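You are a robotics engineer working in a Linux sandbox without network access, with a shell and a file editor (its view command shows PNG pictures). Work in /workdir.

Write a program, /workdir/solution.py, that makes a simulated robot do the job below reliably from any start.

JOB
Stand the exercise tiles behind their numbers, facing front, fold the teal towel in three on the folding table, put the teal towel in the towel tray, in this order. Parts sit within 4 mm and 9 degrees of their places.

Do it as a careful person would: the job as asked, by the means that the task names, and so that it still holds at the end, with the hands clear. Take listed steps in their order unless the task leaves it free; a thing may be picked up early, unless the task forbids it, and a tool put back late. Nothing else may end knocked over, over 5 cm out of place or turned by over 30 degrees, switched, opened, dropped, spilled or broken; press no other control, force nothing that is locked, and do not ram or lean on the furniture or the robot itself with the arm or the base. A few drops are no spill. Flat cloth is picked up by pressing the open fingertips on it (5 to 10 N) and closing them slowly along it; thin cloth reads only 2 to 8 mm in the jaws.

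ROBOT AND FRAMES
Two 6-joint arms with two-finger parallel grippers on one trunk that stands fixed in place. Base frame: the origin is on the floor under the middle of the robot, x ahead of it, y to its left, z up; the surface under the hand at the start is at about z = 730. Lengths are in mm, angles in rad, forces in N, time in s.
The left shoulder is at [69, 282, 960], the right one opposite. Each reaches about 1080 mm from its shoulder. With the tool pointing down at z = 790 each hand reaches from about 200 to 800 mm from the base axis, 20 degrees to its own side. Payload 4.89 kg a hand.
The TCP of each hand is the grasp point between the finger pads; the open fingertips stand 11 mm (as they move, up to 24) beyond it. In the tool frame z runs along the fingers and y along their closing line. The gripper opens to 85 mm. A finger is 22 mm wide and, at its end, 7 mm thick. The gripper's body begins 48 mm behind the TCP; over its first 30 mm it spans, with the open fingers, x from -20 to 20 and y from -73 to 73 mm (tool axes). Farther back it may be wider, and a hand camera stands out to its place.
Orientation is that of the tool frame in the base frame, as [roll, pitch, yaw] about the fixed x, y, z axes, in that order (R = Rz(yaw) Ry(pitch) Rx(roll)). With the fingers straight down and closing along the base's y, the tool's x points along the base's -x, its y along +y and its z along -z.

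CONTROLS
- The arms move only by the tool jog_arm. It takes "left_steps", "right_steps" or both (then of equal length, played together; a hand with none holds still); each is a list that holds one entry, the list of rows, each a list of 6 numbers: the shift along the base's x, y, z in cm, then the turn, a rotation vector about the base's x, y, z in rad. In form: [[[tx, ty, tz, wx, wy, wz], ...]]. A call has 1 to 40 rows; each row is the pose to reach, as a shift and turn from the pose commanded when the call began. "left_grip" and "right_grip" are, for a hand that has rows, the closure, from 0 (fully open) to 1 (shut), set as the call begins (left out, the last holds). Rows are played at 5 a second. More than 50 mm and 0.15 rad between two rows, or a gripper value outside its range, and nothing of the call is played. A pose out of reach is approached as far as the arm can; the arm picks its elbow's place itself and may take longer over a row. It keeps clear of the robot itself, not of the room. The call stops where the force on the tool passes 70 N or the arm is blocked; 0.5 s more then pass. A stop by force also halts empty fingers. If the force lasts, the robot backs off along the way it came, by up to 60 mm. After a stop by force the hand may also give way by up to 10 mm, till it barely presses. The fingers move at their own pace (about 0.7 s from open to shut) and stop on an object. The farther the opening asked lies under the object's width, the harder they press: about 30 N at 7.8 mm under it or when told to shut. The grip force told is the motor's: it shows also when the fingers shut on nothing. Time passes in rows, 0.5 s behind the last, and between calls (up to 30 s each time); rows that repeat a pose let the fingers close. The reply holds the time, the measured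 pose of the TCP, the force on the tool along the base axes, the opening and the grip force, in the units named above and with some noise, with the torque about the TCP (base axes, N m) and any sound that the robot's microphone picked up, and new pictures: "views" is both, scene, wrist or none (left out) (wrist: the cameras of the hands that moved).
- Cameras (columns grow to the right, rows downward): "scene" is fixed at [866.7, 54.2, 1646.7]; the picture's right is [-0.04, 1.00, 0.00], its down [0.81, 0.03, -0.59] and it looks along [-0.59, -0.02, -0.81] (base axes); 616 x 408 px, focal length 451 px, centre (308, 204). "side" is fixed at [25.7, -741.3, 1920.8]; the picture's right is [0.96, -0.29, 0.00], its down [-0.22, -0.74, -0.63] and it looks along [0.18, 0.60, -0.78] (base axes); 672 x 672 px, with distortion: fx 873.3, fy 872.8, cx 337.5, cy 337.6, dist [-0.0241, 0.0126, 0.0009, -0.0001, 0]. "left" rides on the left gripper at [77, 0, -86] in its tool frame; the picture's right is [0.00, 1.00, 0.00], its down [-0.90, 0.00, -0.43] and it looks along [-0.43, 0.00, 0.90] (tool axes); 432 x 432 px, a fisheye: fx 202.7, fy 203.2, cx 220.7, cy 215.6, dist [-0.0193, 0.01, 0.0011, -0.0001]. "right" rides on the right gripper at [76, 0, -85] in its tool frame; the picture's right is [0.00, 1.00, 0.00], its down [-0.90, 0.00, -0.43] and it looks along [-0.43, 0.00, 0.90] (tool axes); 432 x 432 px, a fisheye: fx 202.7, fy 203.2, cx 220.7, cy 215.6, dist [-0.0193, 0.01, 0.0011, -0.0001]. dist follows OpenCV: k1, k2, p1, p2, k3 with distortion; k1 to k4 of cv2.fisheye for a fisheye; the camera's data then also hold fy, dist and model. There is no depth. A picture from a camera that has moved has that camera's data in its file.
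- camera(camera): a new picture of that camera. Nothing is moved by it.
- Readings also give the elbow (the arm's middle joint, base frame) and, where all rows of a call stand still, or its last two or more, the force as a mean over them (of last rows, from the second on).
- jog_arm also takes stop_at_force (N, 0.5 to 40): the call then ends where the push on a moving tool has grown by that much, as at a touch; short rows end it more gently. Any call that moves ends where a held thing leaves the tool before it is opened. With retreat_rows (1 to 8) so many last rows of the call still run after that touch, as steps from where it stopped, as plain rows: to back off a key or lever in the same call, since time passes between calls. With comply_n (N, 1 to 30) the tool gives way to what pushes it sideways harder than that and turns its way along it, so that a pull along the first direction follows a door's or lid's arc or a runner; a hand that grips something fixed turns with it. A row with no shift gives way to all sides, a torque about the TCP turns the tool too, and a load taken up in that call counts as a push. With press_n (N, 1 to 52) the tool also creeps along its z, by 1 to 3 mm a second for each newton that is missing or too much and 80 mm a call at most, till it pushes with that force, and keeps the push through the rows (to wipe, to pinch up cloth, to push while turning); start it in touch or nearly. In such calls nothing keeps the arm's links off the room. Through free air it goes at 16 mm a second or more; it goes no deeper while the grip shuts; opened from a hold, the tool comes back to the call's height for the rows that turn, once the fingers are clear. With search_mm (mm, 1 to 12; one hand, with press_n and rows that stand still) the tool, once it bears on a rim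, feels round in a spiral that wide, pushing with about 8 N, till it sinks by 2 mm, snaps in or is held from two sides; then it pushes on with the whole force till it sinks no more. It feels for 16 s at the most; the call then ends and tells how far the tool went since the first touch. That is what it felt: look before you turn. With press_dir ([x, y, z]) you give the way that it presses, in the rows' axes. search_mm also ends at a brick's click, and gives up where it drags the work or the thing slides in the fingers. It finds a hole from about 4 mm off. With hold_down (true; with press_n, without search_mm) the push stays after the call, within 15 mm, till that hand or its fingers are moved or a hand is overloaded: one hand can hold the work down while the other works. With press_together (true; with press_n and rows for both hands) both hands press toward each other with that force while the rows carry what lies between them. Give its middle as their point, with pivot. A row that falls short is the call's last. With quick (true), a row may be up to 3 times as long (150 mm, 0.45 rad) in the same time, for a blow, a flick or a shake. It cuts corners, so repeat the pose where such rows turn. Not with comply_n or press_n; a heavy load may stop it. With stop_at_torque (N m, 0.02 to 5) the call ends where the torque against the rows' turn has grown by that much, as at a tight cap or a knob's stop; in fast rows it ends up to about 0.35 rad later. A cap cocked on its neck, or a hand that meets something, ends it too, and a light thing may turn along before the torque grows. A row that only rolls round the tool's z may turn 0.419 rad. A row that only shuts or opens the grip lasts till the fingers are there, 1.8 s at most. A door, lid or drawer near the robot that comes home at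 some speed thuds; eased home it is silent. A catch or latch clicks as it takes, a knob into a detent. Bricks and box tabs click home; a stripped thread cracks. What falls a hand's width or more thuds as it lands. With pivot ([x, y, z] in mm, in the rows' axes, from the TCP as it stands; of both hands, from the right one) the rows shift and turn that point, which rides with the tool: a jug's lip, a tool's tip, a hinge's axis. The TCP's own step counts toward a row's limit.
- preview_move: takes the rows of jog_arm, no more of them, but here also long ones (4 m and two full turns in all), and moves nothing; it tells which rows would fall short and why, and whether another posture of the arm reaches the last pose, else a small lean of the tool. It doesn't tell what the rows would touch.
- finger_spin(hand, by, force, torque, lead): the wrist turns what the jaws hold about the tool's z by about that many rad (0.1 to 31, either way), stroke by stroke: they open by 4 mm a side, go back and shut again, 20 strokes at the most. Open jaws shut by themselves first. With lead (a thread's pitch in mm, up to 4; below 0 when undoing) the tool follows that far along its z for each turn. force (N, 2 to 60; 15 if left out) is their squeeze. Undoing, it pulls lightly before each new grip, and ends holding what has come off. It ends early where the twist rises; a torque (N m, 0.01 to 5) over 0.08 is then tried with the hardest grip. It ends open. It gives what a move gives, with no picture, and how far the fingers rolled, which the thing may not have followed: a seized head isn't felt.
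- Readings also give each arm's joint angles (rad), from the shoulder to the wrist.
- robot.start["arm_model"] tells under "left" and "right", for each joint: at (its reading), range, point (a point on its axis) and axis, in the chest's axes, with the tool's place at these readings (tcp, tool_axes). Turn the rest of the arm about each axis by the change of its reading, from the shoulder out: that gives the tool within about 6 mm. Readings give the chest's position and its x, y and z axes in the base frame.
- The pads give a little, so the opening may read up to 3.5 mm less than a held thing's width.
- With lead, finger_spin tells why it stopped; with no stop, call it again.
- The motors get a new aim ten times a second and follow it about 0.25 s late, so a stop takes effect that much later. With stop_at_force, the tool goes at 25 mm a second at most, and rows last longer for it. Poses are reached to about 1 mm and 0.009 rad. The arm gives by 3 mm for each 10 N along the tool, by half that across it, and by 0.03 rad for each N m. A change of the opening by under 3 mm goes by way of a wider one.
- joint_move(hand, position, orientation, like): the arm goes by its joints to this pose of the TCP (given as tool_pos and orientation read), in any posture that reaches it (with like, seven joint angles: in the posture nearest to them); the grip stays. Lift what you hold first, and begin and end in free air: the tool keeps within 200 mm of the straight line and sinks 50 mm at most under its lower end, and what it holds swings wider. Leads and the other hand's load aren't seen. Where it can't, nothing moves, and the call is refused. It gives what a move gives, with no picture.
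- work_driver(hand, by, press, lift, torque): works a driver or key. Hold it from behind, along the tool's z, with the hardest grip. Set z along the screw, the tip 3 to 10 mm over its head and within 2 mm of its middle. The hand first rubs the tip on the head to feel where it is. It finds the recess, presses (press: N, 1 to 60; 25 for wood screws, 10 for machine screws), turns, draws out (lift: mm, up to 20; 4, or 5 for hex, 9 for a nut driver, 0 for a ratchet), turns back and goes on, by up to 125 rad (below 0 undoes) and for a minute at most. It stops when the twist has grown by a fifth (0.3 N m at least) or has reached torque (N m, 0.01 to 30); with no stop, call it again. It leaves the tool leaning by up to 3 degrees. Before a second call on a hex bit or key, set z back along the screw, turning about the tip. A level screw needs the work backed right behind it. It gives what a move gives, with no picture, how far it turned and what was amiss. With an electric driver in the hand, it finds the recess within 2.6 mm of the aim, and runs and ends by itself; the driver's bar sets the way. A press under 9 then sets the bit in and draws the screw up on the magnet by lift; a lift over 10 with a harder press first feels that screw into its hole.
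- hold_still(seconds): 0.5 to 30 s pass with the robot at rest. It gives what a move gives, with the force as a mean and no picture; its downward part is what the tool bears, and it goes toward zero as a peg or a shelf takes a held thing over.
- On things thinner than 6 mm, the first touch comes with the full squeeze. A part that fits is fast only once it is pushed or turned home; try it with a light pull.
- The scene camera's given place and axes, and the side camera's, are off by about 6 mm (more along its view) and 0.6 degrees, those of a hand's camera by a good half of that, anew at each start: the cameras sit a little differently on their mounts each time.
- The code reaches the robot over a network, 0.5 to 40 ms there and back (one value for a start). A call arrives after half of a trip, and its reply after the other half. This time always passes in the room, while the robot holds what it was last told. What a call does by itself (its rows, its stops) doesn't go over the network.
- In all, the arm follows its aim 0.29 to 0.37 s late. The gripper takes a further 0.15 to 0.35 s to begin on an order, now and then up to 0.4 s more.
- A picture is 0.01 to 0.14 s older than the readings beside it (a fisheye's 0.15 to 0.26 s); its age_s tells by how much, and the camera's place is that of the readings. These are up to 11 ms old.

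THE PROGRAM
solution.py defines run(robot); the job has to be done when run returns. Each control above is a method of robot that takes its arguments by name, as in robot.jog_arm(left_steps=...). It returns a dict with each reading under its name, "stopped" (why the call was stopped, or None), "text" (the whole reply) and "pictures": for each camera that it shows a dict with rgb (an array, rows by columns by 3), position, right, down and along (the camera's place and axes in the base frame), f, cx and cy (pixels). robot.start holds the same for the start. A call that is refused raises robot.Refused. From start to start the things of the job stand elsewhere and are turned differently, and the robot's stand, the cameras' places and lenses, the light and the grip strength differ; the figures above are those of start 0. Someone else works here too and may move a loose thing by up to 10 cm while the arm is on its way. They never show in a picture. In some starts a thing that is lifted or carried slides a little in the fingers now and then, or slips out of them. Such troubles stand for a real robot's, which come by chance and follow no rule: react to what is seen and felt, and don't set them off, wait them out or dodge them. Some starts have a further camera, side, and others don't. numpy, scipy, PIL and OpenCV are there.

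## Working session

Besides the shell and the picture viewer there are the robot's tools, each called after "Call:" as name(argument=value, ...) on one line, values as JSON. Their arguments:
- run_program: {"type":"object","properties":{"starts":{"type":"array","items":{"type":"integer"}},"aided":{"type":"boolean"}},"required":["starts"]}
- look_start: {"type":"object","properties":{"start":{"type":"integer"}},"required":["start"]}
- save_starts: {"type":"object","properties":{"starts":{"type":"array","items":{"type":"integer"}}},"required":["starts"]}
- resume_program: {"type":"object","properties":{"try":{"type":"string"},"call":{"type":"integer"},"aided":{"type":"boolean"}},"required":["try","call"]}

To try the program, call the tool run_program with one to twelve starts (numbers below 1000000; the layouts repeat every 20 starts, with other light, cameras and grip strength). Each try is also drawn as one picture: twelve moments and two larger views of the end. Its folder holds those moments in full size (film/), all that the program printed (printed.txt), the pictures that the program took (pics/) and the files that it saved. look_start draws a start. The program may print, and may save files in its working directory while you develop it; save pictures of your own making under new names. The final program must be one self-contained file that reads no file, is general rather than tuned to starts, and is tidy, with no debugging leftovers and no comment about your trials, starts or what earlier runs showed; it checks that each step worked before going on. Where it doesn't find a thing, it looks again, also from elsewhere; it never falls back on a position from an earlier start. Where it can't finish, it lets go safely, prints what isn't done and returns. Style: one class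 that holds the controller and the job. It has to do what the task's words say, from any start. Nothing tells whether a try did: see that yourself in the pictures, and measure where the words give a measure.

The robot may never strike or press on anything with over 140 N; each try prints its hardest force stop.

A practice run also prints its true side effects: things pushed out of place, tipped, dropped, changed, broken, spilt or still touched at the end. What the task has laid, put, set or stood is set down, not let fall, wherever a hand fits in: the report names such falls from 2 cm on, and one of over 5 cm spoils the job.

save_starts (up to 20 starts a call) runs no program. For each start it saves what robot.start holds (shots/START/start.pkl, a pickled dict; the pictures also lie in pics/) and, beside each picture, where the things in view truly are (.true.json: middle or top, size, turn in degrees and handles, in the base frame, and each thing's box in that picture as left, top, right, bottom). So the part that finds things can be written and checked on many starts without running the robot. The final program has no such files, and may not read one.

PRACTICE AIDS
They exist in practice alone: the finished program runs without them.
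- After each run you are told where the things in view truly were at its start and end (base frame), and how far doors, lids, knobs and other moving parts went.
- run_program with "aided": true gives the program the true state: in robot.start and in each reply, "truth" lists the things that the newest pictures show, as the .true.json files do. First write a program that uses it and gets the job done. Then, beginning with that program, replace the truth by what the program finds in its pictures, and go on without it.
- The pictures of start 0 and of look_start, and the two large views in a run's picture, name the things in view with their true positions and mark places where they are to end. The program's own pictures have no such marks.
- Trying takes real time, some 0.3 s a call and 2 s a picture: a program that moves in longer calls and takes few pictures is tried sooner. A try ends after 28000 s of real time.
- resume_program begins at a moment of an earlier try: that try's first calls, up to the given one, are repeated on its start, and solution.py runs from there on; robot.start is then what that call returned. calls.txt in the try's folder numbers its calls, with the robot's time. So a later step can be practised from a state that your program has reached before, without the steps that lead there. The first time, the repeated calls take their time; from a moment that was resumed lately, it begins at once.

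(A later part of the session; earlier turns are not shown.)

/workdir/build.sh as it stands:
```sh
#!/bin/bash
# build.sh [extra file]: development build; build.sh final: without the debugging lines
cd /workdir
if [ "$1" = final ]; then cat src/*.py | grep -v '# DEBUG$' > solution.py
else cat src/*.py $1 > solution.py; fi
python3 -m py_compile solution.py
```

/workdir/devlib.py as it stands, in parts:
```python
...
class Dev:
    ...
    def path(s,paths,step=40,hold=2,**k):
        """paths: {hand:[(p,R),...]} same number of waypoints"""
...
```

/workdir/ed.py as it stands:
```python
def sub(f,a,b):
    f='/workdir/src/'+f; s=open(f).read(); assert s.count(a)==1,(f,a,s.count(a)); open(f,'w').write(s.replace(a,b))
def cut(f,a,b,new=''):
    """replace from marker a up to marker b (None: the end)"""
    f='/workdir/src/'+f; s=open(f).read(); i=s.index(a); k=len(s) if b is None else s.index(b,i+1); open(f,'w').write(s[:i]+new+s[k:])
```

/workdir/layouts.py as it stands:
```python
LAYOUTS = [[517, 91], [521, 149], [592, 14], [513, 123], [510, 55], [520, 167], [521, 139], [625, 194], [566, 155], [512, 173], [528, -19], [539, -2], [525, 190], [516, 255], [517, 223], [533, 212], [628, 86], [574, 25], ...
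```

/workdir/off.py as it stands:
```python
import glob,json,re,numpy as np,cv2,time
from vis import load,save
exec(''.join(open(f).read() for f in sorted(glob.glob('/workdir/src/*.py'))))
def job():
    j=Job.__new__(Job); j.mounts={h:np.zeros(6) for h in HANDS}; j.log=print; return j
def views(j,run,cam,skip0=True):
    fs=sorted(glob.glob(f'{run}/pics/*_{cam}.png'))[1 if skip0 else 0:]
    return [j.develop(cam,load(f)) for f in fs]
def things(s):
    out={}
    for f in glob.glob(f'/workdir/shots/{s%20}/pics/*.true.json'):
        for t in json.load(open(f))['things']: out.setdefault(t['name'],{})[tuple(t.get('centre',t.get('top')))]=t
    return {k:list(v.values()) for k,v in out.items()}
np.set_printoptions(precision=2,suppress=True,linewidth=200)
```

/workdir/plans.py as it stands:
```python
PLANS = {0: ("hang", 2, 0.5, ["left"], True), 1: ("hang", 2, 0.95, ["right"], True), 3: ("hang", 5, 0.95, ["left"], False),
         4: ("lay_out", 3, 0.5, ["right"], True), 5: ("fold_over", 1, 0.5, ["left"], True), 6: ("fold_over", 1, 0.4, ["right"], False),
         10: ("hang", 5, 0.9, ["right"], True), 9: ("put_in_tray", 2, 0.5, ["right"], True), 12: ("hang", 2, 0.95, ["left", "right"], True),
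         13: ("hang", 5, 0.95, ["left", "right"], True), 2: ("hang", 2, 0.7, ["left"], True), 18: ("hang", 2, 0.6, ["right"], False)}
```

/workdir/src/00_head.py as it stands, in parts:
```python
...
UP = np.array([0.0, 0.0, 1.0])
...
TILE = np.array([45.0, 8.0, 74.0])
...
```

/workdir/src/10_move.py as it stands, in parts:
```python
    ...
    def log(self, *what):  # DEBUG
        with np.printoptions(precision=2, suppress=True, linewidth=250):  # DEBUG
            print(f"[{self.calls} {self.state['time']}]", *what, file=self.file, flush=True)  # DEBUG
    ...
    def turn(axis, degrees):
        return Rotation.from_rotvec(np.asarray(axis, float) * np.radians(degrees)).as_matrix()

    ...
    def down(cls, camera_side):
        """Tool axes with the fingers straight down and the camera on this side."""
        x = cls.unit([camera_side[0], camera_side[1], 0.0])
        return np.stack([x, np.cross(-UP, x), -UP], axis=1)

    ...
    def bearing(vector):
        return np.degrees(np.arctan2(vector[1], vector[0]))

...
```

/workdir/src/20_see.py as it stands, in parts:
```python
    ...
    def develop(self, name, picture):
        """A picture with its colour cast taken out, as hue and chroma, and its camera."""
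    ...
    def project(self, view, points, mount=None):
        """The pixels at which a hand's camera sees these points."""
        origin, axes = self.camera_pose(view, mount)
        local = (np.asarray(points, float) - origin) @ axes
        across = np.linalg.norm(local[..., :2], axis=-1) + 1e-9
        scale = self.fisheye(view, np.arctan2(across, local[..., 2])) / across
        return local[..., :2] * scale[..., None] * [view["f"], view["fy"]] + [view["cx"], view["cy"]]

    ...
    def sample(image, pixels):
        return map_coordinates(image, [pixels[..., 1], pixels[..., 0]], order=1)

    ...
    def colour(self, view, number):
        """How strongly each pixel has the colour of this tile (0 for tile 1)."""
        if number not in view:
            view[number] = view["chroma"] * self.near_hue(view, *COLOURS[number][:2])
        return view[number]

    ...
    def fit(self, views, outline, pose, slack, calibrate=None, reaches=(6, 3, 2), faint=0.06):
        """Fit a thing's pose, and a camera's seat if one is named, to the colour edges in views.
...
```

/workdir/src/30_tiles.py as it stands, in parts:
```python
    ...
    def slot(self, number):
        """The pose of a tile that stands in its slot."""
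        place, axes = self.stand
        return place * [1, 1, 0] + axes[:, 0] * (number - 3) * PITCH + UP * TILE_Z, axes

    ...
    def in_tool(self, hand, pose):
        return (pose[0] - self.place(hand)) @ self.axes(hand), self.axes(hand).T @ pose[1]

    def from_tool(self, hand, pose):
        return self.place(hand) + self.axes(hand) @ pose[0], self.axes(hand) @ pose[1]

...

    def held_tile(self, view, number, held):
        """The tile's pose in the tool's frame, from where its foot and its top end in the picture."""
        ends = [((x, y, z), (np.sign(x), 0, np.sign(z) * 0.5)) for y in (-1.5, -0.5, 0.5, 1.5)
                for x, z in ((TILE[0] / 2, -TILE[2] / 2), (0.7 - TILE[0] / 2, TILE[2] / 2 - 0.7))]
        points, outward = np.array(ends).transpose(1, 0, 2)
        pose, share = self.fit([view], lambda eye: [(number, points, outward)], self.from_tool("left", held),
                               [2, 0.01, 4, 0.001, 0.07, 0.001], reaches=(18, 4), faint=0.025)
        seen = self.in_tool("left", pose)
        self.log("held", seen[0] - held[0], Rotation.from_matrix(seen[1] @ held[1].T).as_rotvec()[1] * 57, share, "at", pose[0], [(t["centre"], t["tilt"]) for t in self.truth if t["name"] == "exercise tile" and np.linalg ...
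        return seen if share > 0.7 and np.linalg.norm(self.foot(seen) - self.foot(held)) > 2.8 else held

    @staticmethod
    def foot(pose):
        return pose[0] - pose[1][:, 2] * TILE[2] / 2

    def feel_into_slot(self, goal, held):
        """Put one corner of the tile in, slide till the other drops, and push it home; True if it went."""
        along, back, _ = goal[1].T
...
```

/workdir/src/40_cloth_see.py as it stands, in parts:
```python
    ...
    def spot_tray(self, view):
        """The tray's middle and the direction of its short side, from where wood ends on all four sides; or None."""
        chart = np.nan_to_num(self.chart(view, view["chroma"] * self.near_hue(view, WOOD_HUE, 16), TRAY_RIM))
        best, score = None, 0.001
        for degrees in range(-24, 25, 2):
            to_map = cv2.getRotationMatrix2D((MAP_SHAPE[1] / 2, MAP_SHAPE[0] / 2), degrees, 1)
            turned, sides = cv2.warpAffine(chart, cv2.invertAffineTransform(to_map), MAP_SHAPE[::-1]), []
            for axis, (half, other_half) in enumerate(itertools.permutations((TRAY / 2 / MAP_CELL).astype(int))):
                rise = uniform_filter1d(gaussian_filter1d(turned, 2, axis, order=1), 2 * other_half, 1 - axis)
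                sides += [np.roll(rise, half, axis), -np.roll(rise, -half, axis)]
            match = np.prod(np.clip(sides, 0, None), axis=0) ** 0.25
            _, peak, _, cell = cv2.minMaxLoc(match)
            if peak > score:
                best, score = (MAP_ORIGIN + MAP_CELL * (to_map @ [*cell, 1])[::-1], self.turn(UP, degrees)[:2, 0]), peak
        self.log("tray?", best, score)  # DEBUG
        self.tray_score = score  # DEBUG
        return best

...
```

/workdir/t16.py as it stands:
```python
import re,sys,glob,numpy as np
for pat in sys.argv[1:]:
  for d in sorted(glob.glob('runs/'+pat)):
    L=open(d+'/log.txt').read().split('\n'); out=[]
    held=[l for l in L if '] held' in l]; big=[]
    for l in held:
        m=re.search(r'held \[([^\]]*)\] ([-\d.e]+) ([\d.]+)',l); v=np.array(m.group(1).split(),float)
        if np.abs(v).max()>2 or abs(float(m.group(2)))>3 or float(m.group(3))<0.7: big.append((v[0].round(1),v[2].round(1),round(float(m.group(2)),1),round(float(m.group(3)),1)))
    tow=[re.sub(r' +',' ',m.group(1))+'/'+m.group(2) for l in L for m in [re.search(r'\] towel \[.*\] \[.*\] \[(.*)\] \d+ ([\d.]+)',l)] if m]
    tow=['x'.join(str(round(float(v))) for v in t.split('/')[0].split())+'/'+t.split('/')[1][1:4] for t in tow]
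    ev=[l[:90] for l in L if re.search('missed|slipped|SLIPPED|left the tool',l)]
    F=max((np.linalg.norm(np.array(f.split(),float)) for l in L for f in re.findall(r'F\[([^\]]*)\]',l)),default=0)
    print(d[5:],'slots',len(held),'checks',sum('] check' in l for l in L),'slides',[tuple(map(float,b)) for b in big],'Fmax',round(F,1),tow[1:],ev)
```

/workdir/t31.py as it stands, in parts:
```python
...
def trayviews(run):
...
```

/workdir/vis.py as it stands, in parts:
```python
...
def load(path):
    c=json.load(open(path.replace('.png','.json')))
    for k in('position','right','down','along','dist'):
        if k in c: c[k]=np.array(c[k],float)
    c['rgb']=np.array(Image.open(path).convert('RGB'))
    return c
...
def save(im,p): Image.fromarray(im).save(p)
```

```bash
cd /workdir; sed -i 's/best, score = None, 0.001/best, score = None, 0.012/; s/range(-24, 25, 2)/range(-20, 21, 2)/' src/40_cloth_see.py; cat > t33.py <<'EOF'
from off import *
import pickle
f,m=[v for v in pickle.load(open('/tmp/trayviews.pkl','rb')) if 'start620' in v[0]][3]
j=job(); j.mounts['left']=m; v=j.develop('left',load(f)); R=j.turn(UP,10); c=np.array([345,175,0.])
v['position']=c+R@(v['position']-c)+[30,-20,0]; v['axes']=R@v['axes']; r=j.spot_tray(v); print(j.bearing(r[1]))
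EOF
python3 t33.py; python3 t16.py '02[3-6]*' '034*' '038*' | awk '{print $1,$3}' | tr '\n' ' '
cat > t34.py <<'EOF'
from off import *
import pickle
def heldviews(run):
    L=open(run+'/log.txt').read().split('\n'); fs=sorted(glob.glob(run+'/pics/*_left.png'))[1:]
    k=-1; mount=np.zeros(6); out=[]; first=False
    for l in L:
        if '  look left' in l: k+=1
        m=re.search(r'\] stand \[(.*?)\] \[(.*?)\] [\d.]+ \[(.*?)\]',l)
        if m: mount=np.array(m[3].split(),float)/[1,1,1,57,57,57]
        if '] check' in l: first=True
        m=re.search(r'over slot (\d)',l)
        if m: n=int(m[1])-1
        m=re.search(r'jog l \[(.*?)\]',l)
        if m: tcp=np.array(m[1].split(),float)
        m=re.search(r'held \[(.*?)\] ([-\d.e]+) ([\d.]+) at \[.*?\] (.*)',l)
        if m and first: out.append(dict(f=fs[k],mount=mount,n=n,tcp=tcp,d=np.array(m[1].split(),float),ang=float(m[2]),share=float(m[3]),truth=eval(m[4]))); first=False
    return out
def setup(h):
    j=job(); j.log=lambda *a:None; j.truth=[]; j.mounts['left']=h['mount']; v=j.develop('left',load(h['f']))
    C=np.array([[0,1,0],[-.9,0,-.43],[-.43,0,.9]]).T; C=Rotation.from_matrix(C).as_matrix()
    A=v['axes']@C.T; A=j.down(A[:,0])
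    j.state={'left_tool_pos':h['tcp'],'left_orientation':Rotation.from_matrix(A).as_euler('xyz')}
    return j,v,(np.array([0,0,26.]),np.diag([1.,-1,-1]))
if __name__=='__main__':
    H=[h for r in sorted(glob.glob('runs/02[3-6]*')+glob.glob('runs/03[49]*')) if glob.glob(r+'/log.txt') for h in heldviews(r)]
    pickle.dump(H,open('/tmp/held.pkl','wb')); print(len(H))
    for h in H:
        if abs(h['ang'])>4:
            j,v,held=setup(h); p,a=j.from_tool('left',held)
            a0=j.project(v,p+a@[22.5,0,-37]); px=a0+np.outer(np.arange(14,-9,-1),[0,1])
            print(h['f'][5:],h['n']+1,h['d'],round(h['ang'],1),h['truth'],h['tcp'])
            for im in (j.colour(v,h['n']),v['value']): print('   ',' '.join(f'{x:2.0f}' for x in j.sample(im,px)*100))
EOF
python3 t34.py
```

```text
tray? (array([374.76, 155.42]), array([0.98, 0.17])) 0.037255093455314636
9.999999999999998
023_start11 6 023_start17 7 024_start17 0 025_start20 7 025_start22 7 025_start27 7 025_start31 7 025_start34 7 025_start37 7 026_start23 7 026_start24 7 026_start25 7 026_start26 7 026_start28 8 026_start29 8 026_start30 7 026_start32 7 026_start33 7 026_start35 7 026_start36 7 026_start41 7 034_start102 8 034_start232 8 034_start244 7 034_start275 7 034_start289 7 038_start11 9 038_start7 9 230
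026_start25/pics/052_left.png 2 [ 0.42 -0.    6.61] -6.4 [([526.0, 271.0, 801.0], 5)] [525.6 269.7 835.3]
    31 30 30 29 27 25 23 20 18 18 16 14 11  7  3  2  2  1  2  4  7 10 11
    57 56 56 55 54 52 50 48 46 46 44 42 40 34 25 17 13 13 13 16 26 35 36
026_start28/pics/069_left.png 3 [-2.38 -0.   -0.17] -9.5 [([570.0, 207.0, 808.0], 0)] [569.6 208.4 834.5]
    28 24 22 19 19 15 11 11 10 10  8  6  7  6  3  1  2  0  0  1  1  0  0
    54 51 49 48 47 45 43 41 39 37 37 37 37 35 29 20 14 13 13 14 14 15 27
034_start102/pics/051_left.png 2 [-2.4 -0.  -0.6] -9.3 [] [601.6 118.7 836. ]
    32 29 25 24 22 19 16 13 11  9  7  6  5  6  6  6  5  3  1  1  3  6  8
    57 55 53 50 48 46 44 43 41 40 39 39 39 37 32 24 17 15 14 14 15 19 30
034_start232/pics/123_left.png 4 [-2.22  0.    0.46] -9.2 [] [532.2 191.1 834.9]
     9  8  8  7  7  5  4  3  2  2  1  0  0  0  0  0  0  0  0  0  0  0  0
    38 38 38 38 38 38 38 37 36 36 36 36 35 32 25 20 19 19 19 19 19 19 29
039_start531/pics/074_left.png 3 [-1.85 -0.    0.18] -6.9 [] [551.1  51.4 834.6]
    33 32 30 27 26 25 22 17 13 12 11 12 10  4  3  3  1  1  0  0  1  0  1
    62 62 61 60 58 56 54 51 48 47 46 42 40 32 20 13 13 13 13 13 13 12 12
039_start542/pics/051_left.png 2 [-1.78  0.    0.55] -7.5 [] [604.7 118.1 836.6]
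    24 23 22 19 18 16 14 13 10  8  8  8  7  5  2  2  0  0  0  0  0  2  4
    41 42 41 42 41 40 39 38 38 37 36 35 34 33 27 19 12 10 10 10 10 12 16
039_start594/pics/074_left.png 3 [-1.78  0.    0.79] -7.5 [] [522.1 275.7 835.1]
    33 32 31 30 29 27 24 20 17 14 12 11  9  7  4  1  0  0  0  0  0  0  0
    67 67 66 65 63 60 57 54 51 49 47 45 44 39 29 19 15 15 14 14 15 20 31
```

```bash
cd /workdir; cat > /tmp/ed6.py <<'EOF'
import sys; sys.path.insert(0,'/workdir')
from ed import *
cut('30_tiles.py','    def held_tile(','        self.log("held"','''    def held_tile(self, view, number, held):
        """The tile's pose in the tool's frame, from where its top and its foot end in the picture.

        The foot's colour fades in the shade, so a second fit takes its edge against the dark slot.
        """
        top, foot = (np.array([((x, y, z), (np.sign(x), 0, np.sign(z) * 0.5)) for y in (-1.5, -0.5, 0.5, 1.5)])
                     for x, z in ((0.7 - TILE[0] / 2, TILE[2] / 2 - 0.7), (TILE[0] / 2, -TILE[2] / 2)))
        pose = self.from_tool("left", held)
        for image, reaches in ((number, (18, 4)), ("value", (9, 3))):
            ends = [(number, top[:, 0], top[:, 1]), (image, foot[:, 0], foot[:, 1])]
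            fitted, share = self.fit([view], lambda eye: ends, pose, [2, 0.01, 4, 0.001, 0.07, 0.001],
                                     reaches=reaches, faint=0.025)
            self.shares = getattr(self, "shares", ())[-1:] + (share,)  # DEBUG
            pose = fitted if share > 0.7 else pose
        seen = self.in_tool("left", pose)
        self.seen = seen  # DEBUG
''')
sub('30_tiles.py','return seen if share > 0.7 and np.linalg.norm','return seen if np.linalg.norm')
EOF
python3 /tmp/ed6.py; cat > t35.py <<'EOF'
from t34 import *
from multiprocessing import Pool
def one(h):
    j,v,held=setup(h); j.held_tile(v,h['n'],held); s=j.seen
    return s[0]-held[0],Rotation.from_matrix(s[1]@held[1].T).as_rotvec()[1]*57,j.shares,np.linalg.norm(j.foot(s)-j.foot(held))
H=pickle.load(open('/tmp/held.pkl','rb')); R=Pool(4).map(one,H)
print('old',np.percentile([h['ang'] for h in H],[0,3,25,50,75,97,100]),'new',np.percentile([r[1] for r in R],[0,3,25,50,75,97,100]),np.sum([np.array(r[2])<0.7 for r in R],0))
for h,r in zip(H,R):
    if abs(h['ang'])>3 or abs(r[1])>2.5 or min(r[2])<0.7 or r[3]>2.8: print(h['f'][5:18],h['n']+1,'old',h['d'][::2],round(h['ang'],1),'new',r[0][::2],round(r[1],1),np.array(r[2]),round(r[3],1),[(t[0][2],t[1]) for t in h['truth']])
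EOF
python3 t35.py
```

```text
old [-9.53 -2.91 -0.52 -0.06  0.24  0.84  1.25] new [-5.91 -1.67 -0.73 -0.15  0.3   1.12  1.59] [0 0]
025_start20/p 7 old [0.72 3.61] -0.9 new [0.72 4.33] -1.5 [1. 1.] 4.3 [(803.0, 0)]
025_start22/p 2 old [1.06 5.43] -1.1 new [0.93 5.36] -1.5 [1. 1.] 5.4 [(803.0, 0)]
025_start22/p 3 old [0.46 3.04] -0.9 new [0.45 2.83] -0.8 [1. 1.] 2.8 [(807.0, 0)]
026_start23/p 6 old [0.58 3.2 ] -0.8 new [0.57 3.22] -0.8 [1. 1.] 3.2 [(806.0, 1)]
026_start25/p 2 old [0.42 6.61] -6.4 new [0.53 6.63] -5.9 [1. 1.] 7.2 [(801.0, 5)]
026_start28/p 3 old [-2.38 -0.17] -9.5 new [ 0.74 -0.04] -1.1 [0.75 1.  ] 0.0 [(808.0, 0)]
026_start29/p 5 old [0.85 3.98] -0.7 new [1.1 4.6] -0.5 [1. 1.] 4.7 [(802.0, 1)]
026_start35/p 4 old [1.08 5.78] -1.4 new [1.23 6.44] -1.5 [1. 1.] 6.4 [(803.0, 1)]
034_start102/ 2 old [-2.4 -0.6] -9.3 new [ 0.78 -0.23] -0.6 [1. 1.] 0.4 []
034_start232/ 4 old [-2.22  0.46] -9.2 new [0.37 0.85] -1.9 [0.88 1.  ] 1.2 []
034_start275/ 5 old [0.51 3.41] -1.0 new [0.27 3.59] -1.9 [1. 1.] 3.7 []
034_start289/ 3 old [0.71 4.41] -1.3 new [1.02 5.13] -1.0 [1. 1.] 5.1 []
039_start531/ 3 old [-1.85  0.18] -6.9 new [ 0.19 -0.76] -1.1 [1. 1.] 0.9 []
039_start542/ 2 old [-1.78  0.55] -7.5 new [0.62 0.38] -0.8 [0.88 0.88] 0.4 []
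039_start542/ 4 old [0.39 3.05] -1.2 new [0.27 2.89] -1.4 [1. 1.] 3.0 []
039_start594/ 3 old [-1.78  0.79] -7.5 new [0.35 0.29] -1.0 [0.88 1.  ] 0.4 []
039_start620/ 3 old [0.8  5.78] -2.4 new [1.28 5.81] -0.7 [1. 1.] 5.9 []
039_start620/ 6 old [0.66 3.12] -0.3 new [0.58 3.27] -0.7 [1. 1.] 3.3 []
039_start620/ 7 old [0.98 5.12] -1.0 new [0.51 4.47] -2.0 [1. 1.] 4.5 []
```

```bash
cd /workdir; cat layouts.py plans.py inj.py > /tmp/x.py; ./build.sh /tmp/x.py
```

```text
(no output)
```

Call:
run_program(starts=[0,1,2,10,12,9], aided=true)

```text
start 0: the program ran to its end; ended at 405 s after 201 calls; force stops 0; side effects: none; picture: runs/040_start0/film.png
truly, at the start (base frame, mm): exercise stand middle [517.0, 91.0, 743.0], turned -92.0 degrees; exercise tile middle [605.0, 93.0, 777.0], turned -92.0 degrees; exercise tile middle [601.0, -13.0, 777.0], turned -92.0 degrees; exercise tile middle [612.0, 305.0, 777.0], turned -92.0 degrees; exercise tile middle [603.0, 40.0, 777.0], turned -92.0 degrees; exercise tile middle [610.0, 252.0, 777.0], turned -92.0 degrees; exercise tile middle [607.0, 146.0, 777.0], turned -92.0 degrees; exercise tile middle [609.0, 199.0, 777.0], turned -92.0 degrees; teal towel middle [351.0, -201.0, 750.0], its own corners [[349.0, -227.0, 733.0], [418.0, -303.0, 737.0], [436.0, -81.0, 743.0], [172.0, -141.0, 733.0]], 33% lying open; folding table top [585.0, -345.0, 730.0], turned -90.0 degrees; towel tray top [345.0, 175.0, 735.0], turned -90.0 degrees; thumb nut middle [637.0, 455.0, 737.0], turned -90.0 degrees; press cap middle [688.0, 455.0, 738.0], turned -90.0 degrees; thumb nut middle [583.0, 455.0, 737.0], turned -90.0 degrees; press cap middle [736.0, 455.0, 738.0], turned -90.0 degrees; tile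 holder middle [603.0, 146.0, 743.0], turned -92.0 degrees
truly, at the end (base frame, mm): exercise stand middle [517.0, 91.0, 743.0], turned -92.0 degrees; exercise tile middle [605.0, 93.0, 777.0], turned -92.0 degrees; exercise tile middle [601.0, -13.0, 777.0], turned -92.0 degrees; exercise tile middle [612.0, 305.0, 777.0], turned -92.0 degrees; exercise tile middle [603.0, 40.0, 777.0], turned -92.0 degrees; exercise tile middle [610.0, 252.0, 777.0], turned -92.0 degrees; exercise tile middle [607.0, 146.0, 777.0], turned -92.0 degrees; exercise tile middle [609.0, 199.0, 777.0], turned -92.0 degrees; teal towel middle [352.0, 172.0, 744.0], its own corners [[432.0, 315.0, 748.0], [427.0, 25.0, 757.0], [286.0, 30.0, 746.0], [290.0, 318.0, 745.0]], 33% lying open; folding table top [585.0, -345.0, 730.0], turned -90.0 degrees; towel tray top [345.0, 175.0, 735.0], turned -90.0 degrees; thumb nut middle [475.0, 455.0, 737.0], turned -90.0 degrees; thumb nut middle [529.0, 455.0, 737.0], turned -90.0 degrees; keeper strip middle [600.0, 562.0, 746.0], turned -90.0 degrees; keeper strip middle [600.0, 514.0, 746.0], turned -90.0 degrees; keeper strip middle [600.0, 610.0, 746.0], turned -90.0 degrees
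The job is done.

start 1: the program ran to its end; ended at 474 s after 228 calls; force stops 1, the hardest at 70 N; side effects: none; picture: runs/040_start1/film.png
truly, at the start (base frame, mm): exercise stand middle [521.0, 149.0, 743.0], turned -94.0 degrees; exercise tile middle [617.0, 86.0, 777.0], turned -89.0 degrees; exercise tile middle [620.0, -20.0, 777.0], turned -89.0 degrees; exercise tile middle [612.0, 298.0, 777.0], turned -89.0 degrees; exercise tile middle [618.0, 33.0, 777.0], turned -89.0 degrees; exercise tile middle [613.0, 245.0, 777.0], turned -89.0 degrees; exercise tile middle [616.0, 139.0, 777.0], turned -89.0 degrees; exercise tile middle [614.0, 192.0, 777.0], turned -89.0 degrees; teal towel middle [351.0, -201.0, 750.0], its own corners [[349.0, -227.0, 733.0], [418.0, -303.0, 737.0], [436.0, -81.0, 743.0], [172.0, -141.0, 733.0]], 33% lying open; folding table top [585.0, -345.0, 730.0], turned -90.0 degrees; towel tray top [345.0, 175.0, 735.0], turned -90.0 degrees; tile holder middle [612.0, 139.0, 743.0], turned -89.0 degrees; thumb nut middle [637.0, 455.0, 737.0], turned -90.0 degrees; thumb nut middle [583.0, 455.0, 737.0], turned -90.0 degrees; press cap middle [688.0, 455.0, 738.0], turned -90.0 degrees; thumb nut middle [529.0, 455.0, 737.0], turned -90.0 degrees
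truly, at the end (base frame, mm): exercise stand middle [521.0, 149.0, 743.0], turned -94.0 degrees; exercise tile middle [617.0, 86.0, 777.0], turned -89.0 degrees; exercise tile middle [620.0, -20.0, 777.0], turned -89.0 degrees; exercise tile middle [612.0, 298.0, 777.0], turned -89.0 degrees; exercise tile middle [618.0, 33.0, 777.0], turned -89.0 degrees; exercise tile middle [613.0, 245.0, 777.0], turned -89.0 degrees; exercise tile middle [616.0, 139.0, 777.0], turned -89.0 degrees; exercise tile middle [614.0, 192.0, 777.0], turned -89.0 degrees; teal towel middle [350.0, 183.0, 744.0], its own corners [[428.0, 328.0, 751.0], [427.0, 37.0, 750.0], [288.0, 47.0, 754.0], [287.0, 330.0, 745.0]], 34% lying open; folding table top [585.0, -345.0, 730.0], turned -90.0 degrees; towel tray top [345.0, 175.0, 735.0], turned -90.0 degrees; thumb nut middle [475.0, 455.0, 737.0], turned -90.0 degrees; thumb nut middle [529.0, 455.0, 737.0], turned -90.0 degrees; keeper strip middle [600.0, 562.0, 746.0], turned -90.0 degrees; keeper strip middle [600.0, 514.0, 746.0], turned -90.0 degrees; keeper strip middle [600.0, 610.0, 746.0], turned -90.0 degrees
The job is done.

start 2: the program ran to its end; ended at 364 s after 177 calls; force stops 0; side effects: none; picture: runs/040_start2/film.png
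truly, at the start (base frame, mm): exercise stand middle [592.0, 14.0, 743.0], turned -93.0 degrees; exercise tile middle [684.0, 15.0, 777.0], turned -90.0 degrees; exercise tile middle [684.0, -91.0, 777.0], turned -90.0 degrees; exercise tile middle [684.0, 227.0, 777.0], turned -90.0 degrees; exercise tile middle [684.0, -38.0, 777.0], turned -90.0 degrees; exercise tile middle [684.0, 174.0, 777.0], turned -90.0 degrees; exercise tile middle [684.0, 68.0, 777.0], turned -90.0 degrees; exercise tile middle [684.0, 121.0, 777.0], turned -90.0 degrees; teal towel middle [401.0, -301.0, 750.0], its own corners [[399.0, -327.0, 733.0], [468.0, -402.0, 737.0], [486.0, -181.0, 743.0], [222.0, -241.0, 733.0]], 33% lying open; folding table top [635.0, -445.0, 730.0], turned -90.0 degrees; towel tray top [395.0, 75.0, 735.0], turned -90.0 degrees; wash basket middle [869.0, -350.0, 772.0], turned -95.0 degrees; purple shorts middle [851.0, -478.0, 768.0], its own corners (two of the hem, then the upper outer ends) [[807.0, -464.0, 736.0], [805.0, -594.0, 736.0], [909.0, -602.0, 741.0], [947.0, -456.0, 737.0]], the middle of its top edge [865.0, -555.0, 736.0], 18% lying open; tile holder middle [680.0, 68.0, 743.0], turned -90.0 degrees; thumb nut middle [579.0, 355.0, 737.0], turned -90.0 degrees; thumb nut middle [525.0, 355.0, 737.0], turned -90.0 degrees
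truly, at the end (base frame, mm): exercise stand middle [592.0, 14.0, 743.0], turned -93.0 degrees; exercise tile middle [684.0, 15.0, 777.0], turned -90.0 degrees; exercise tile middle [684.0, -91.0, 777.0], turned -90.0 degrees; exercise tile middle [684.0, 227.0, 777.0], turned -90.0 degrees; exercise tile middle [684.0, -38.0, 777.0], turned -90.0 degrees; exercise tile middle [684.0, 174.0, 777.0], turned -90.0 degrees; exercise tile middle [684.0, 68.0, 777.0], turned -90.0 degrees; exercise tile middle [684.0, 121.0, 777.0], turned -90.0 degrees; teal towel middle [397.0, 85.0, 744.0], its own corners [[477.0, 228.0, 749.0], [472.0, -62.0, 764.0], [331.0, -58.0, 746.0], [337.0, 229.0, 745.0]], 34% lying open; folding table top [635.0, -445.0, 730.0], turned -90.0 degrees; towel tray top [395.0, 75.0, 735.0], turned -90.0 degrees; side rail middle [650.0, 555.0, 747.0], turned -90.0 degrees; keeper strip middle [650.0, 510.0, 746.0], turned -90.0 degrees; side rail middle [650.0, 605.0, 747.0], turned -90.0 degrees; thumb nut middle [525.0, 355.0, 737.0], turned -90.0 degrees; keeper strip middle [650.0, 462.0, 746.0], turned -90.0 degrees
The job is done.

start 10: the program ran to its end; ended at 648 s after 327 calls; force stops 0; side effects: none; picture: runs/040_start10/film.png
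truly, at the start (base frame, mm): exercise stand middle [528.0, -19.0, 743.0], turned -87.0 degrees; exercise tile middle [644.0, 59.0, 777.0], turned -93.0 degrees; exercise tile middle [639.0, -47.0, 777.0], turned -93.0 degrees; exercise tile middle [654.0, 271.0, 777.0], turned -93.0 degrees; exercise tile middle [641.0, 6.0, 777.0], turned -93.0 degrees; exercise tile middle [651.0, 218.0, 777.0], turned -93.0 degrees; exercise tile middle [646.0, 112.0, 777.0], turned -93.0 degrees; exercise tile middle [649.0, 165.0, 777.0], turned -93.0 degrees; teal towel middle [351.0, -251.0, 750.0], its own corners [[349.0, -277.0, 733.0], [418.0, -352.0, 737.0], [436.0, -131.0, 743.0], [172.0, -191.0, 733.0]], 33% lying open; folding table top [585.0, -395.0, 730.0], turned -90.0 degrees; towel tray top [345.0, 125.0, 735.0], turned -90.0 degrees; tile holder middle [642.0, 112.0, 743.0], turned -93.0 degrees; towel tray middle [345.0, 125.0, 745.0], turned -90.0 degrees; thumb nut middle [529.0, 405.0, 737.0], turned -90.0 degrees; thumb nut middle [583.0, 405.0, 737.0], turned -90.0 degrees; thumb nut middle [475.0, 405.0, 737.0], turned -90.0 degrees
truly, at the end (base frame, mm): exercise stand middle [528.0, -19.0, 743.0], turned -87.0 degrees; exercise tile middle [644.0, 59.0, 777.0], turned -93.0 degrees; exercise tile middle [639.0, -47.0, 777.0], turned -93.0 degrees; exercise tile middle [654.0, 271.0, 777.0], turned -93.0 degrees; exercise tile middle [641.0, 6.0, 777.0], turned -93.0 degrees; exercise tile middle [651.0, 218.0, 777.0], turned -93.0 degrees; exercise tile middle [646.0, 112.0, 777.0], turned -93.0 degrees; exercise tile middle [649.0, 165.0, 777.0], turned -93.0 degrees; teal towel middle [348.0, 135.0, 744.0], its own corners [[423.0, -15.0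, 745.0], [427.0, 276.0, 755.0], [283.0, 278.0, 747.0], [288.0, -10.0, 744.0]], 34% lying open; folding table top [585.0, -395.0, 730.0], turned -90.0 degrees; towel tray top [345.0, 125.0, 735.0], turned -90.0 degrees; keeper strip middle [600.0, 560.0, 746.0], turned -90.0 degrees; keeper strip middle [600.0, 512.0, 746.0], turned -90.0 degrees; thumb nut middle [475.0, 405.0, 737.0], turned -90.0 degrees; side rail middle [600.0, 605.0, 747.0], turned -90.0 degrees; keeper strip middle [600.0, 464.0, 746.0], turned -90.0 degrees
The job is done.

start 12: the program ran to its end; ended at 465 s after 233 calls; force stops 0; side effects: none; picture: runs/040_start12/film.png
truly, at the start (base frame, mm): exercise stand middle [525.0, 190.0, 743.0], turned -84.0 degrees; exercise tile middle [629.0, 183.0, 777.0], turned -89.0 degrees; exercise tile middle [632.0, 77.0, 777.0], turned -89.0 degrees; exercise tile middle [624.0, 395.0, 777.0], turned -89.0 degrees; exercise tile middle [631.0, 130.0, 777.0], turned -89.0 degrees; exercise tile middle [626.0, 342.0, 777.0], turned -89.0 degrees; exercise tile middle [628.0, 236.0, 777.0], turned -89.0 degrees; exercise tile middle [627.0, 289.0, 777.0], turned -89.0 degrees; teal towel middle [351.0, -101.0, 750.0], its own corners [[349.0, -127.0, 733.0], [418.0, -203.0, 737.0], [436.0, 19.0, 743.0], [172.0, -41.0, 733.0]], 33% lying open; folding table top [585.0, -245.0, 730.0], turned -90.0 degrees; towel tray top [345.0, 275.0, 735.0], turned -90.0 degrees; press cap middle [688.0, 555.0, 738.0], turned -90.0 degrees; thumb nut middle [637.0, 555.0, 737.0], turned -90.0 degrees; press cap middle [736.0, 555.0, 738.0], turned -90.0 degrees; thumb nut middle [583.0, 555.0, 737.0], turned -90.0 degrees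; tile holder middle [624.0, 236.0, 743.0], turned -89.0 degrees
truly, at the end (base frame, mm): exercise stand middle [525.0, 190.0, 743.0], turned -84.0 degrees; exercise tile middle [629.0, 183.0, 777.0], turned -89.0 degrees; exercise tile middle [632.0, 77.0, 777.0], turned -89.0 degrees; exercise tile middle [624.0, 395.0, 777.0], turned -89.0 degrees; exercise tile middle [631.0, 130.0, 777.0], turned -89.0 degrees; exercise tile middle [626.0, 342.0, 777.0], turned -89.0 degrees; exercise tile middle [628.0, 236.0, 777.0], turned -89.0 degrees; exercise tile middle [627.0, 289.0, 777.0], turned -89.0 degrees; teal towel middle [351.0, 279.0, 745.0], its own corners [[290.0, 420.0, 746.0], [291.0, 131.0, 743.0], [435.0, 134.0, 749.0], [432.0, 420.0, 739.0]], 35% lying open; folding table top [585.0, -245.0, 730.0], turned -90.0 degrees; towel tray top [345.0, 275.0, 735.0], turned -90.0 degrees; thumb nut middle [475.0, 555.0, 737.0], turned -90.0 degrees; thumb nut middle [529.0, 555.0, 737.0], turned -90.0 degrees; thumb nut middle [583.0, 555.0, 737.0], turned -90.0 degrees; keeper strip middle [600.0, 614.0, 746.0], turned -90.0 degrees; stopwatch middle [601.0, -630.0, 739.0], turned -82.0 degrees
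The job is done.

start 9: the program ran to its end; ended at 231 s after 116 calls; force stops 0; side effects: none; picture: runs/040_start9/film.png
truly, at the start (base frame, mm): exercise stand middle [512.0, 173.0, 743.0], turned -89.0 degrees; exercise tile middle [606.0, 220.0, 777.0], turned -94.0 degrees; exercise tile middle [598.0, 114.0, 777.0], turned -94.0 degrees; exercise tile middle [622.0, 432.0, 777.0], turned -94.0 degrees; exercise tile middle [602.0, 167.0, 777.0], turned -94.0 degrees; exercise tile middle [618.0, 379.0, 777.0], turned -94.0 degrees; exercise tile middle [610.0, 273.0, 777.0], turned -94.0 degrees; exercise tile middle [614.0, 326.0, 777.0], turned -94.0 degrees; teal towel middle [351.0, -101.0, 750.0], its own corners [[349.0, -127.0, 733.0], [418.0, -203.0, 737.0], [436.0, 19.0, 743.0], [172.0, -41.0, 733.0]], 33% lying open; folding table top [585.0, -245.0, 730.0], turned -90.0 degrees; towel tray top [345.0, 275.0, 735.0], turned -90.0 degrees; tile holder middle [606.0, 273.0, 743.0], turned -94.0 degrees; thumb nut middle [637.0, 555.0, 737.0], turned -90.0 degrees; press cap middle [688.0, 555.0, 738.0], turned -90.0 degrees; thumb nut middle [583.0, 555.0, 737.0], turned -90.0 degrees; press cap middle [736.0, 555.0, 738.0], turned -90.0 degrees
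truly, at the end (base frame, mm): exercise stand middle [512.0, 173.0, 743.0], turned -89.0 degrees; exercise tile middle [606.0, 220.0, 777.0], turned -94.0 degrees; exercise tile middle [598.0, 114.0, 777.0], turned -94.0 degrees; exercise tile middle [622.0, 432.0, 777.0], turned -94.0 degrees; exercise tile middle [602.0, 167.0, 777.0], turned -94.0 degrees; exercise tile middle [618.0, 379.0, 777.0], turned -94.0 degrees; exercise tile middle [610.0, 273.0, 777.0], turned -94.0 degrees; exercise tile middle [614.0, 326.0, 777.0], turned -94.0 degrees; teal towel middle [350.0, 283.0, 744.0], its own corners [[289.0, 138.0, 744.0], [283.0, 426.0, 746.0], [424.0, 429.0, 749.0], [429.0, 138.0, 751.0]], 34% lying open; folding table top [585.0, -245.0, 730.0], turned -90.0 degrees; towel tray top [345.0, 275.0, 735.0], turned -90.0 degrees; thumb nut middle [475.0, 555.0, 737.0], turned -90.0 degrees; thumb nut middle [529.0, 555.0, 737.0], turned -90.0 degrees; thumb nut middle [583.0, 555.0, 737.0], turned -90.0 degrees; keeper strip middle [600.0, 614.0, 746.0], turned -90.0 degrees; stopwatch middle [601.0, -630.0, 739.0], turned -82.0 degrees
The job is done.
```

```bash
cd /workdir; grep -n -E "slipped|INJECT|missed" runs/040_start*/log.txt | cut -c1-200; n=$(grep -n -m1 "slipped stopped in" runs/040_start1/log.txt | cut -d: -f1); sed -n "$((n-16)),$((n+3))p" runs/040_start1/log.txt | cut -c1-330
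```

```text
runs/040_start0/log.txt:41:[29 55.5] INJECT hang 2 ['left']
runs/040_start0/log.txt:45:[32 58.9] slipped stopped: the held thing left the tool
runs/040_start1/log.txt:41:[29 58.1] INJECT hang 2 ['right']
runs/040_start1/log.txt:45:[32 62.4] slipped stopped: the held thing left the tool
runs/040_start1/log.txt:76:[55 109.2] slipped stopped in row 1 (right hand): the force on the tool passed its limit at 70 N (the readings are from after the stop); the commanded pose is now the measur
runs/040_start10/log.txt:77:[57 115.7] INJECT hang 5 ['right']
runs/040_start10/log.txt:81:[60 119.5] slipped stopped: the held thing left the tool
runs/040_start10/log.txt:116:[85 151.4] missed the hands do not get to the towel
runs/040_start10/log.txt:241:[179 343.0] missed the hands do not get to the towel
runs/040_start10/log.txt:268:[195 363.0] missed the hands do not get to the towel
runs/040_start12/log.txt:44:[31 58.1] INJECT hang 2 ['left', 'right']
runs/040_start12/log.txt:48:[34 62.0] slipped stopped: the held thing left the tool
runs/040_start12/log.txt:78:[56 95.5] missed the fingers got no cloth
runs/040_start2/log.txt:44:[31 59.4] INJECT hang 2 ['left']
runs/040_start2/log.txt:48:[34 63.3] slipped stopped: the held thing left the tool
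runs/040_start9/log.txt:131:[98 198.1] INJECT put_in_tray 2 ['right']
[45 91.8]   jog l [ 417.5 -150.5 1014.8] F[-0.4   0.63 -0.29] w34.0 g0.0 
[46 91.8]   look left
[46 91.8] mark step1
[46 91.8] STEP 1 stage 0 effort 2 slack 8
[46 91.8] corners ([634.0, -295.0], 1.0) ([612.0, -179.0], 2.9) ([286.0, -114.0], 2.4) [12.0, 13.0, 16.1]
[46 91.8] hang [ 278.   -149.64 1218.  ] {'left': (array([ 600.07, -193.2 ]), array([ 0.13, -0.99])), 'right': (array([ 297.21, -129.63]), array([-0.19, -0.98]))} 101.85459894141195 305.46565060278317
[47 91.8]   preview every row is in reach
[48 91.8]   preview every row is in reach
[49 97.4]   jog l [ 599.3 -193.1  943.2] F[-0.1  0.8  0. ] w45.8 g0.1 r [ 298.8 -130.   943. ] F[-0.2 -0.6 -0.9] w45.9 g0.1 
[50 99.3]   jog l [ 599.2 -194.3  825. ] F[ 0.49 -0.02 -0.43] w45.8 g0.0 r [ 297.4 -130.5  825.5] F[ 0.46  0.42 -0.58] w45.9 g0.1 
[51 99.3]   look left
[51 99.3] still there 93 1 0 0
[52 103.0]   jog l [ 601.2 -191.8  763.7] F[0.05 0.25 0.4 ] w45.8 g0.1 r [ 296.2 -128.6  762.4] F[ 0.18  0.3  -0.02] w45.9 g0.0 
[53 105.7]   jog l [ 601.5 -191.7  757.3] F[-0.91 -0.04  5.2 ] w45.8 g1.0 r [ 296.1 -128.7  751.6] F[-0.04  0.1   3.83] w46.5 g0.7 
[54 107.8]   jog l [ 601.8 -192.8  759.5] F[ 0.54 -2.24  7.54] w23.8 g2.0 r [ 296.1 -128.6  754.1] F[-3.29 -0.3   7.83] w21.4 g1.0 
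[55 109.2]   jog l [ 601.4 -192.3  760.5] F[-0.3  0.3  2.9] w6.9 g14.9 r [ 296.2 -128.6  754.3] F[0.9 0.8 0.7] w4.3 g15.6 stopped in row 1 (right hand): the force on the tool passed its limit at 70 N (the readings are from after the stop); the commanded pose is now the me stops so far: 1, the hardest at 70 N
[55 109.2] slipped stopped in row 1 (right hand): the force on the tool passed its limit at 70 N (the readings are from after the stop); the commanded pose is now the measured one
[56 111.2]   jog l [ 601.4 -192.3  760.1] F[-0.1   0.79  1.99] w33.8 g0.1  stops so far: 1, the hardest at 70 N
[57 117.6]   jog l [ 450.5  538.3 1058.6] F[-0.8  0.4  0.4] w33.8 g0.1  stops so far: 1, the hardest at 70 N
[58 126.3]   jog r [ 423.2 -275.8 1108.9] F[-0.4 -0.4 -0.3] w3.4 g28.4  stops so far: 1, the hardest at 70 N
```

```bash
cd /workdir; cat > t36.py <<'EOF'
from off import *
import sys
for run in sorted(sum([glob.glob('runs/'+p) for p in sys.argv[1:]],[])):
    L=open(run+'/log.txt').read().split('\n'); s=int(re.search(r'start(\d+)',run)[1]); T=things(s)['towel tray'][0]; T=np.array(T.get('top',T.get('centre')))[:2]
    st=[i for i,l in enumerate(L) if 'STEP' in l and 'stage 3' in l]
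    if len(st)<2: continue
    a,b=st[-2],st[-1]
    tw=lambda i:np.array(re.search(r'towel \[(.*?)\]',[l for l in L[:i] if '] towel [' in l][-1])[1].split(),float)
    J=[[np.array(x.split(),float) for x in re.findall(r'[lr] \[(.*?)\]',l)]+[float(w) for w in re.findall(r' w([\d.]+)',l)] for l in L[a:b] if 'jog l' in l and ' r [' in l]
    held=[j for j in J if j[2]<21 and j[3]<21]
    tray=np.array(re.findall(r'[-\d.]+',re.search(r'array\(\[(.*?)\]',[l for l in L[a:b] if '] tray (' in l][0])[1]),float)
    m=lambda j:(j[0]+j[1])[:2]/2
    print(run[5:],'tray err',tray-T,'pinch-towel',m(held[0])-tw(a),'hands-T',m(held[-1])-T,'towel-T',tw(b)-T,'w',held[-1][2:],'span',round(np.linalg.norm(held[-1][0]-held[-1][1])))
EOF
python3 t36.py '039*' '040*'
```

```text
039_start510 tray err [ 4. -1.] pinch-towel [-0.15 -0.35] hands-T [11.9  -0.55] towel-T [10.  6.] w [10.3, 7.1] span 228
039_start531 tray err [-4.  1.] pinch-towel [1.15 0.75] hands-T [4.4 1.6] towel-T [2. 1.] w [11.2, 6.8] span 227
039_start542 tray err [0. 0.] pinch-towel [-0.75  2.05] hands-T [8.25 0.75] towel-T [7. 9.] w [10.2, 6.7] span 230
039_start564 tray err [0. 0.] pinch-towel [-0.25 -1.15] hands-T [8.   0.75] towel-T [6.74 9.52] w [9.7, 6.2] span 229
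039_start594 tray err [-1.  0.] pinch-towel [ 0.6 -0.5] hands-T [7.1 0.1] towel-T [ 5. -2.] w [10.0, 9.8] span 217
039_start617 tray err [ 0. -1.] pinch-towel [-0.28 -1.38] hands-T [ 7.75 -1.2 ] towel-T [8.52 5.21] w [10.7, 7.1] span 232
039_start646 tray err [ 2. -2.] pinch-towel [ 1.08 -1.42] hands-T [10.6 -1.9] towel-T [ 5.96 -1.08] w [10.0, 7.6] span 224
040_start0 tray err [ 1. -1.] pinch-towel [-0.94  2.74] hands-T [10.7 -0.8] towel-T [11.13 -7.05] w [11.4, 11.0] span 219
040_start1 tray err [1. 1.] pinch-towel [ 1.05 -1.02] hands-T [10.1   1.15] towel-T [7. 7.] w [10.1, 11.1] span 226
040_start10 tray err [-1.  1.] pinch-towel [ 0.3 -1.6] hands-T [7.15 1.35] towel-T [4. 6.] w [10.7, 9.8] span 224
040_start12 tray err [1. 1.] pinch-towel [1.56 0.31] hands-T [10.  2.] towel-T [9. 3.] w [10.1, 8.1] span 222
040_start2 tray err [-1.  1.] pinch-towel [ 0.52 -2.2 ] hands-T [6.85 1.1 ] towel-T [4. 7.] w [9.7, 10.3] span 226
040_start9 tray err [ 1. -1.] pinch-towel [-0.41  0.22] hands-T [8.   0.15] towel-T [7.79 5.96] w [10.6, 0.0] span 220
```

View /workdir/runs/039_start542/film.png

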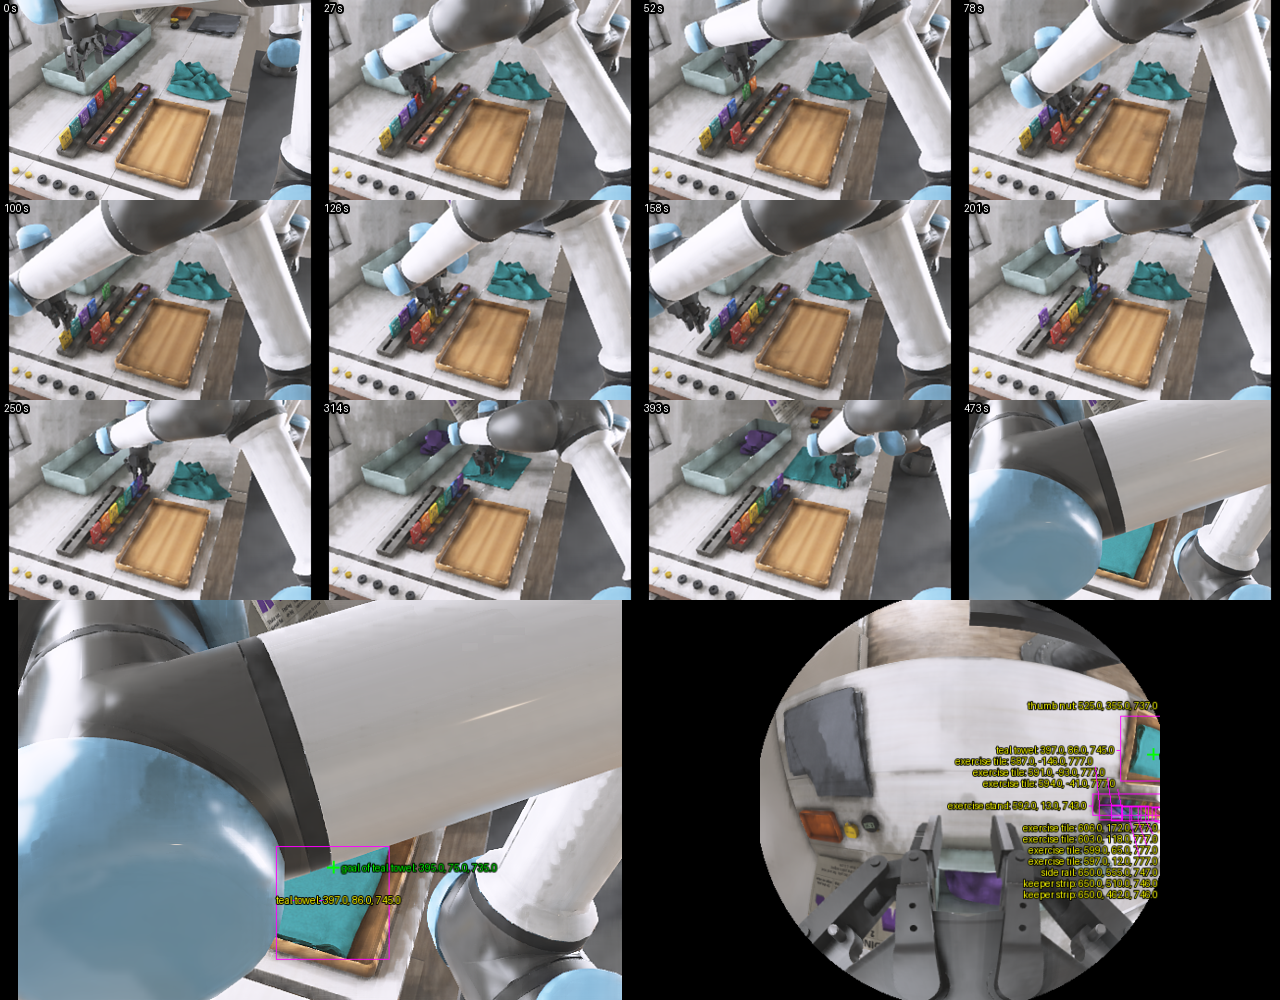

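```bash
cd /workdir; python3 - <<'EOF'
from off import *
from PIL import Image
ims=[]
for run in ['039_start510','039_start531','039_start542','039_start564','039_start617','039_start646','040_start0','040_start2']:
    fs=sorted(glob.glob(f'runs/{run}/pics/*_left.png')); f=fs[-3] if run<'040' else fs[-1]
    s=int(re.search(r'start(\d+)',run)[1]); T=things(s)['towel tray'][0]; T=np.array(T.get('top',T.get('centre')))[:2]
    j=job(); v=j.develop('left',load(f))
    g=np.stack(np.meshgrid(np.arange(130,-130,-1.),np.arange(185,-185,-1.),indexing='ij'),-1)+T
    px=j.project(v,np.insert(g,2,745,axis=-1))
    ims.append(np.stack([j.sample(v['rgb'][...,k].astype(float),px) for k in range(3)],-1))
Image.fromarray(np.vstack([np.hstack(ims[:4]),np.hstack(ims[4:])]).clip(0,255).astype(np.uint8)).save('pics/m.png')
EOF
```

```text
(no output)
```

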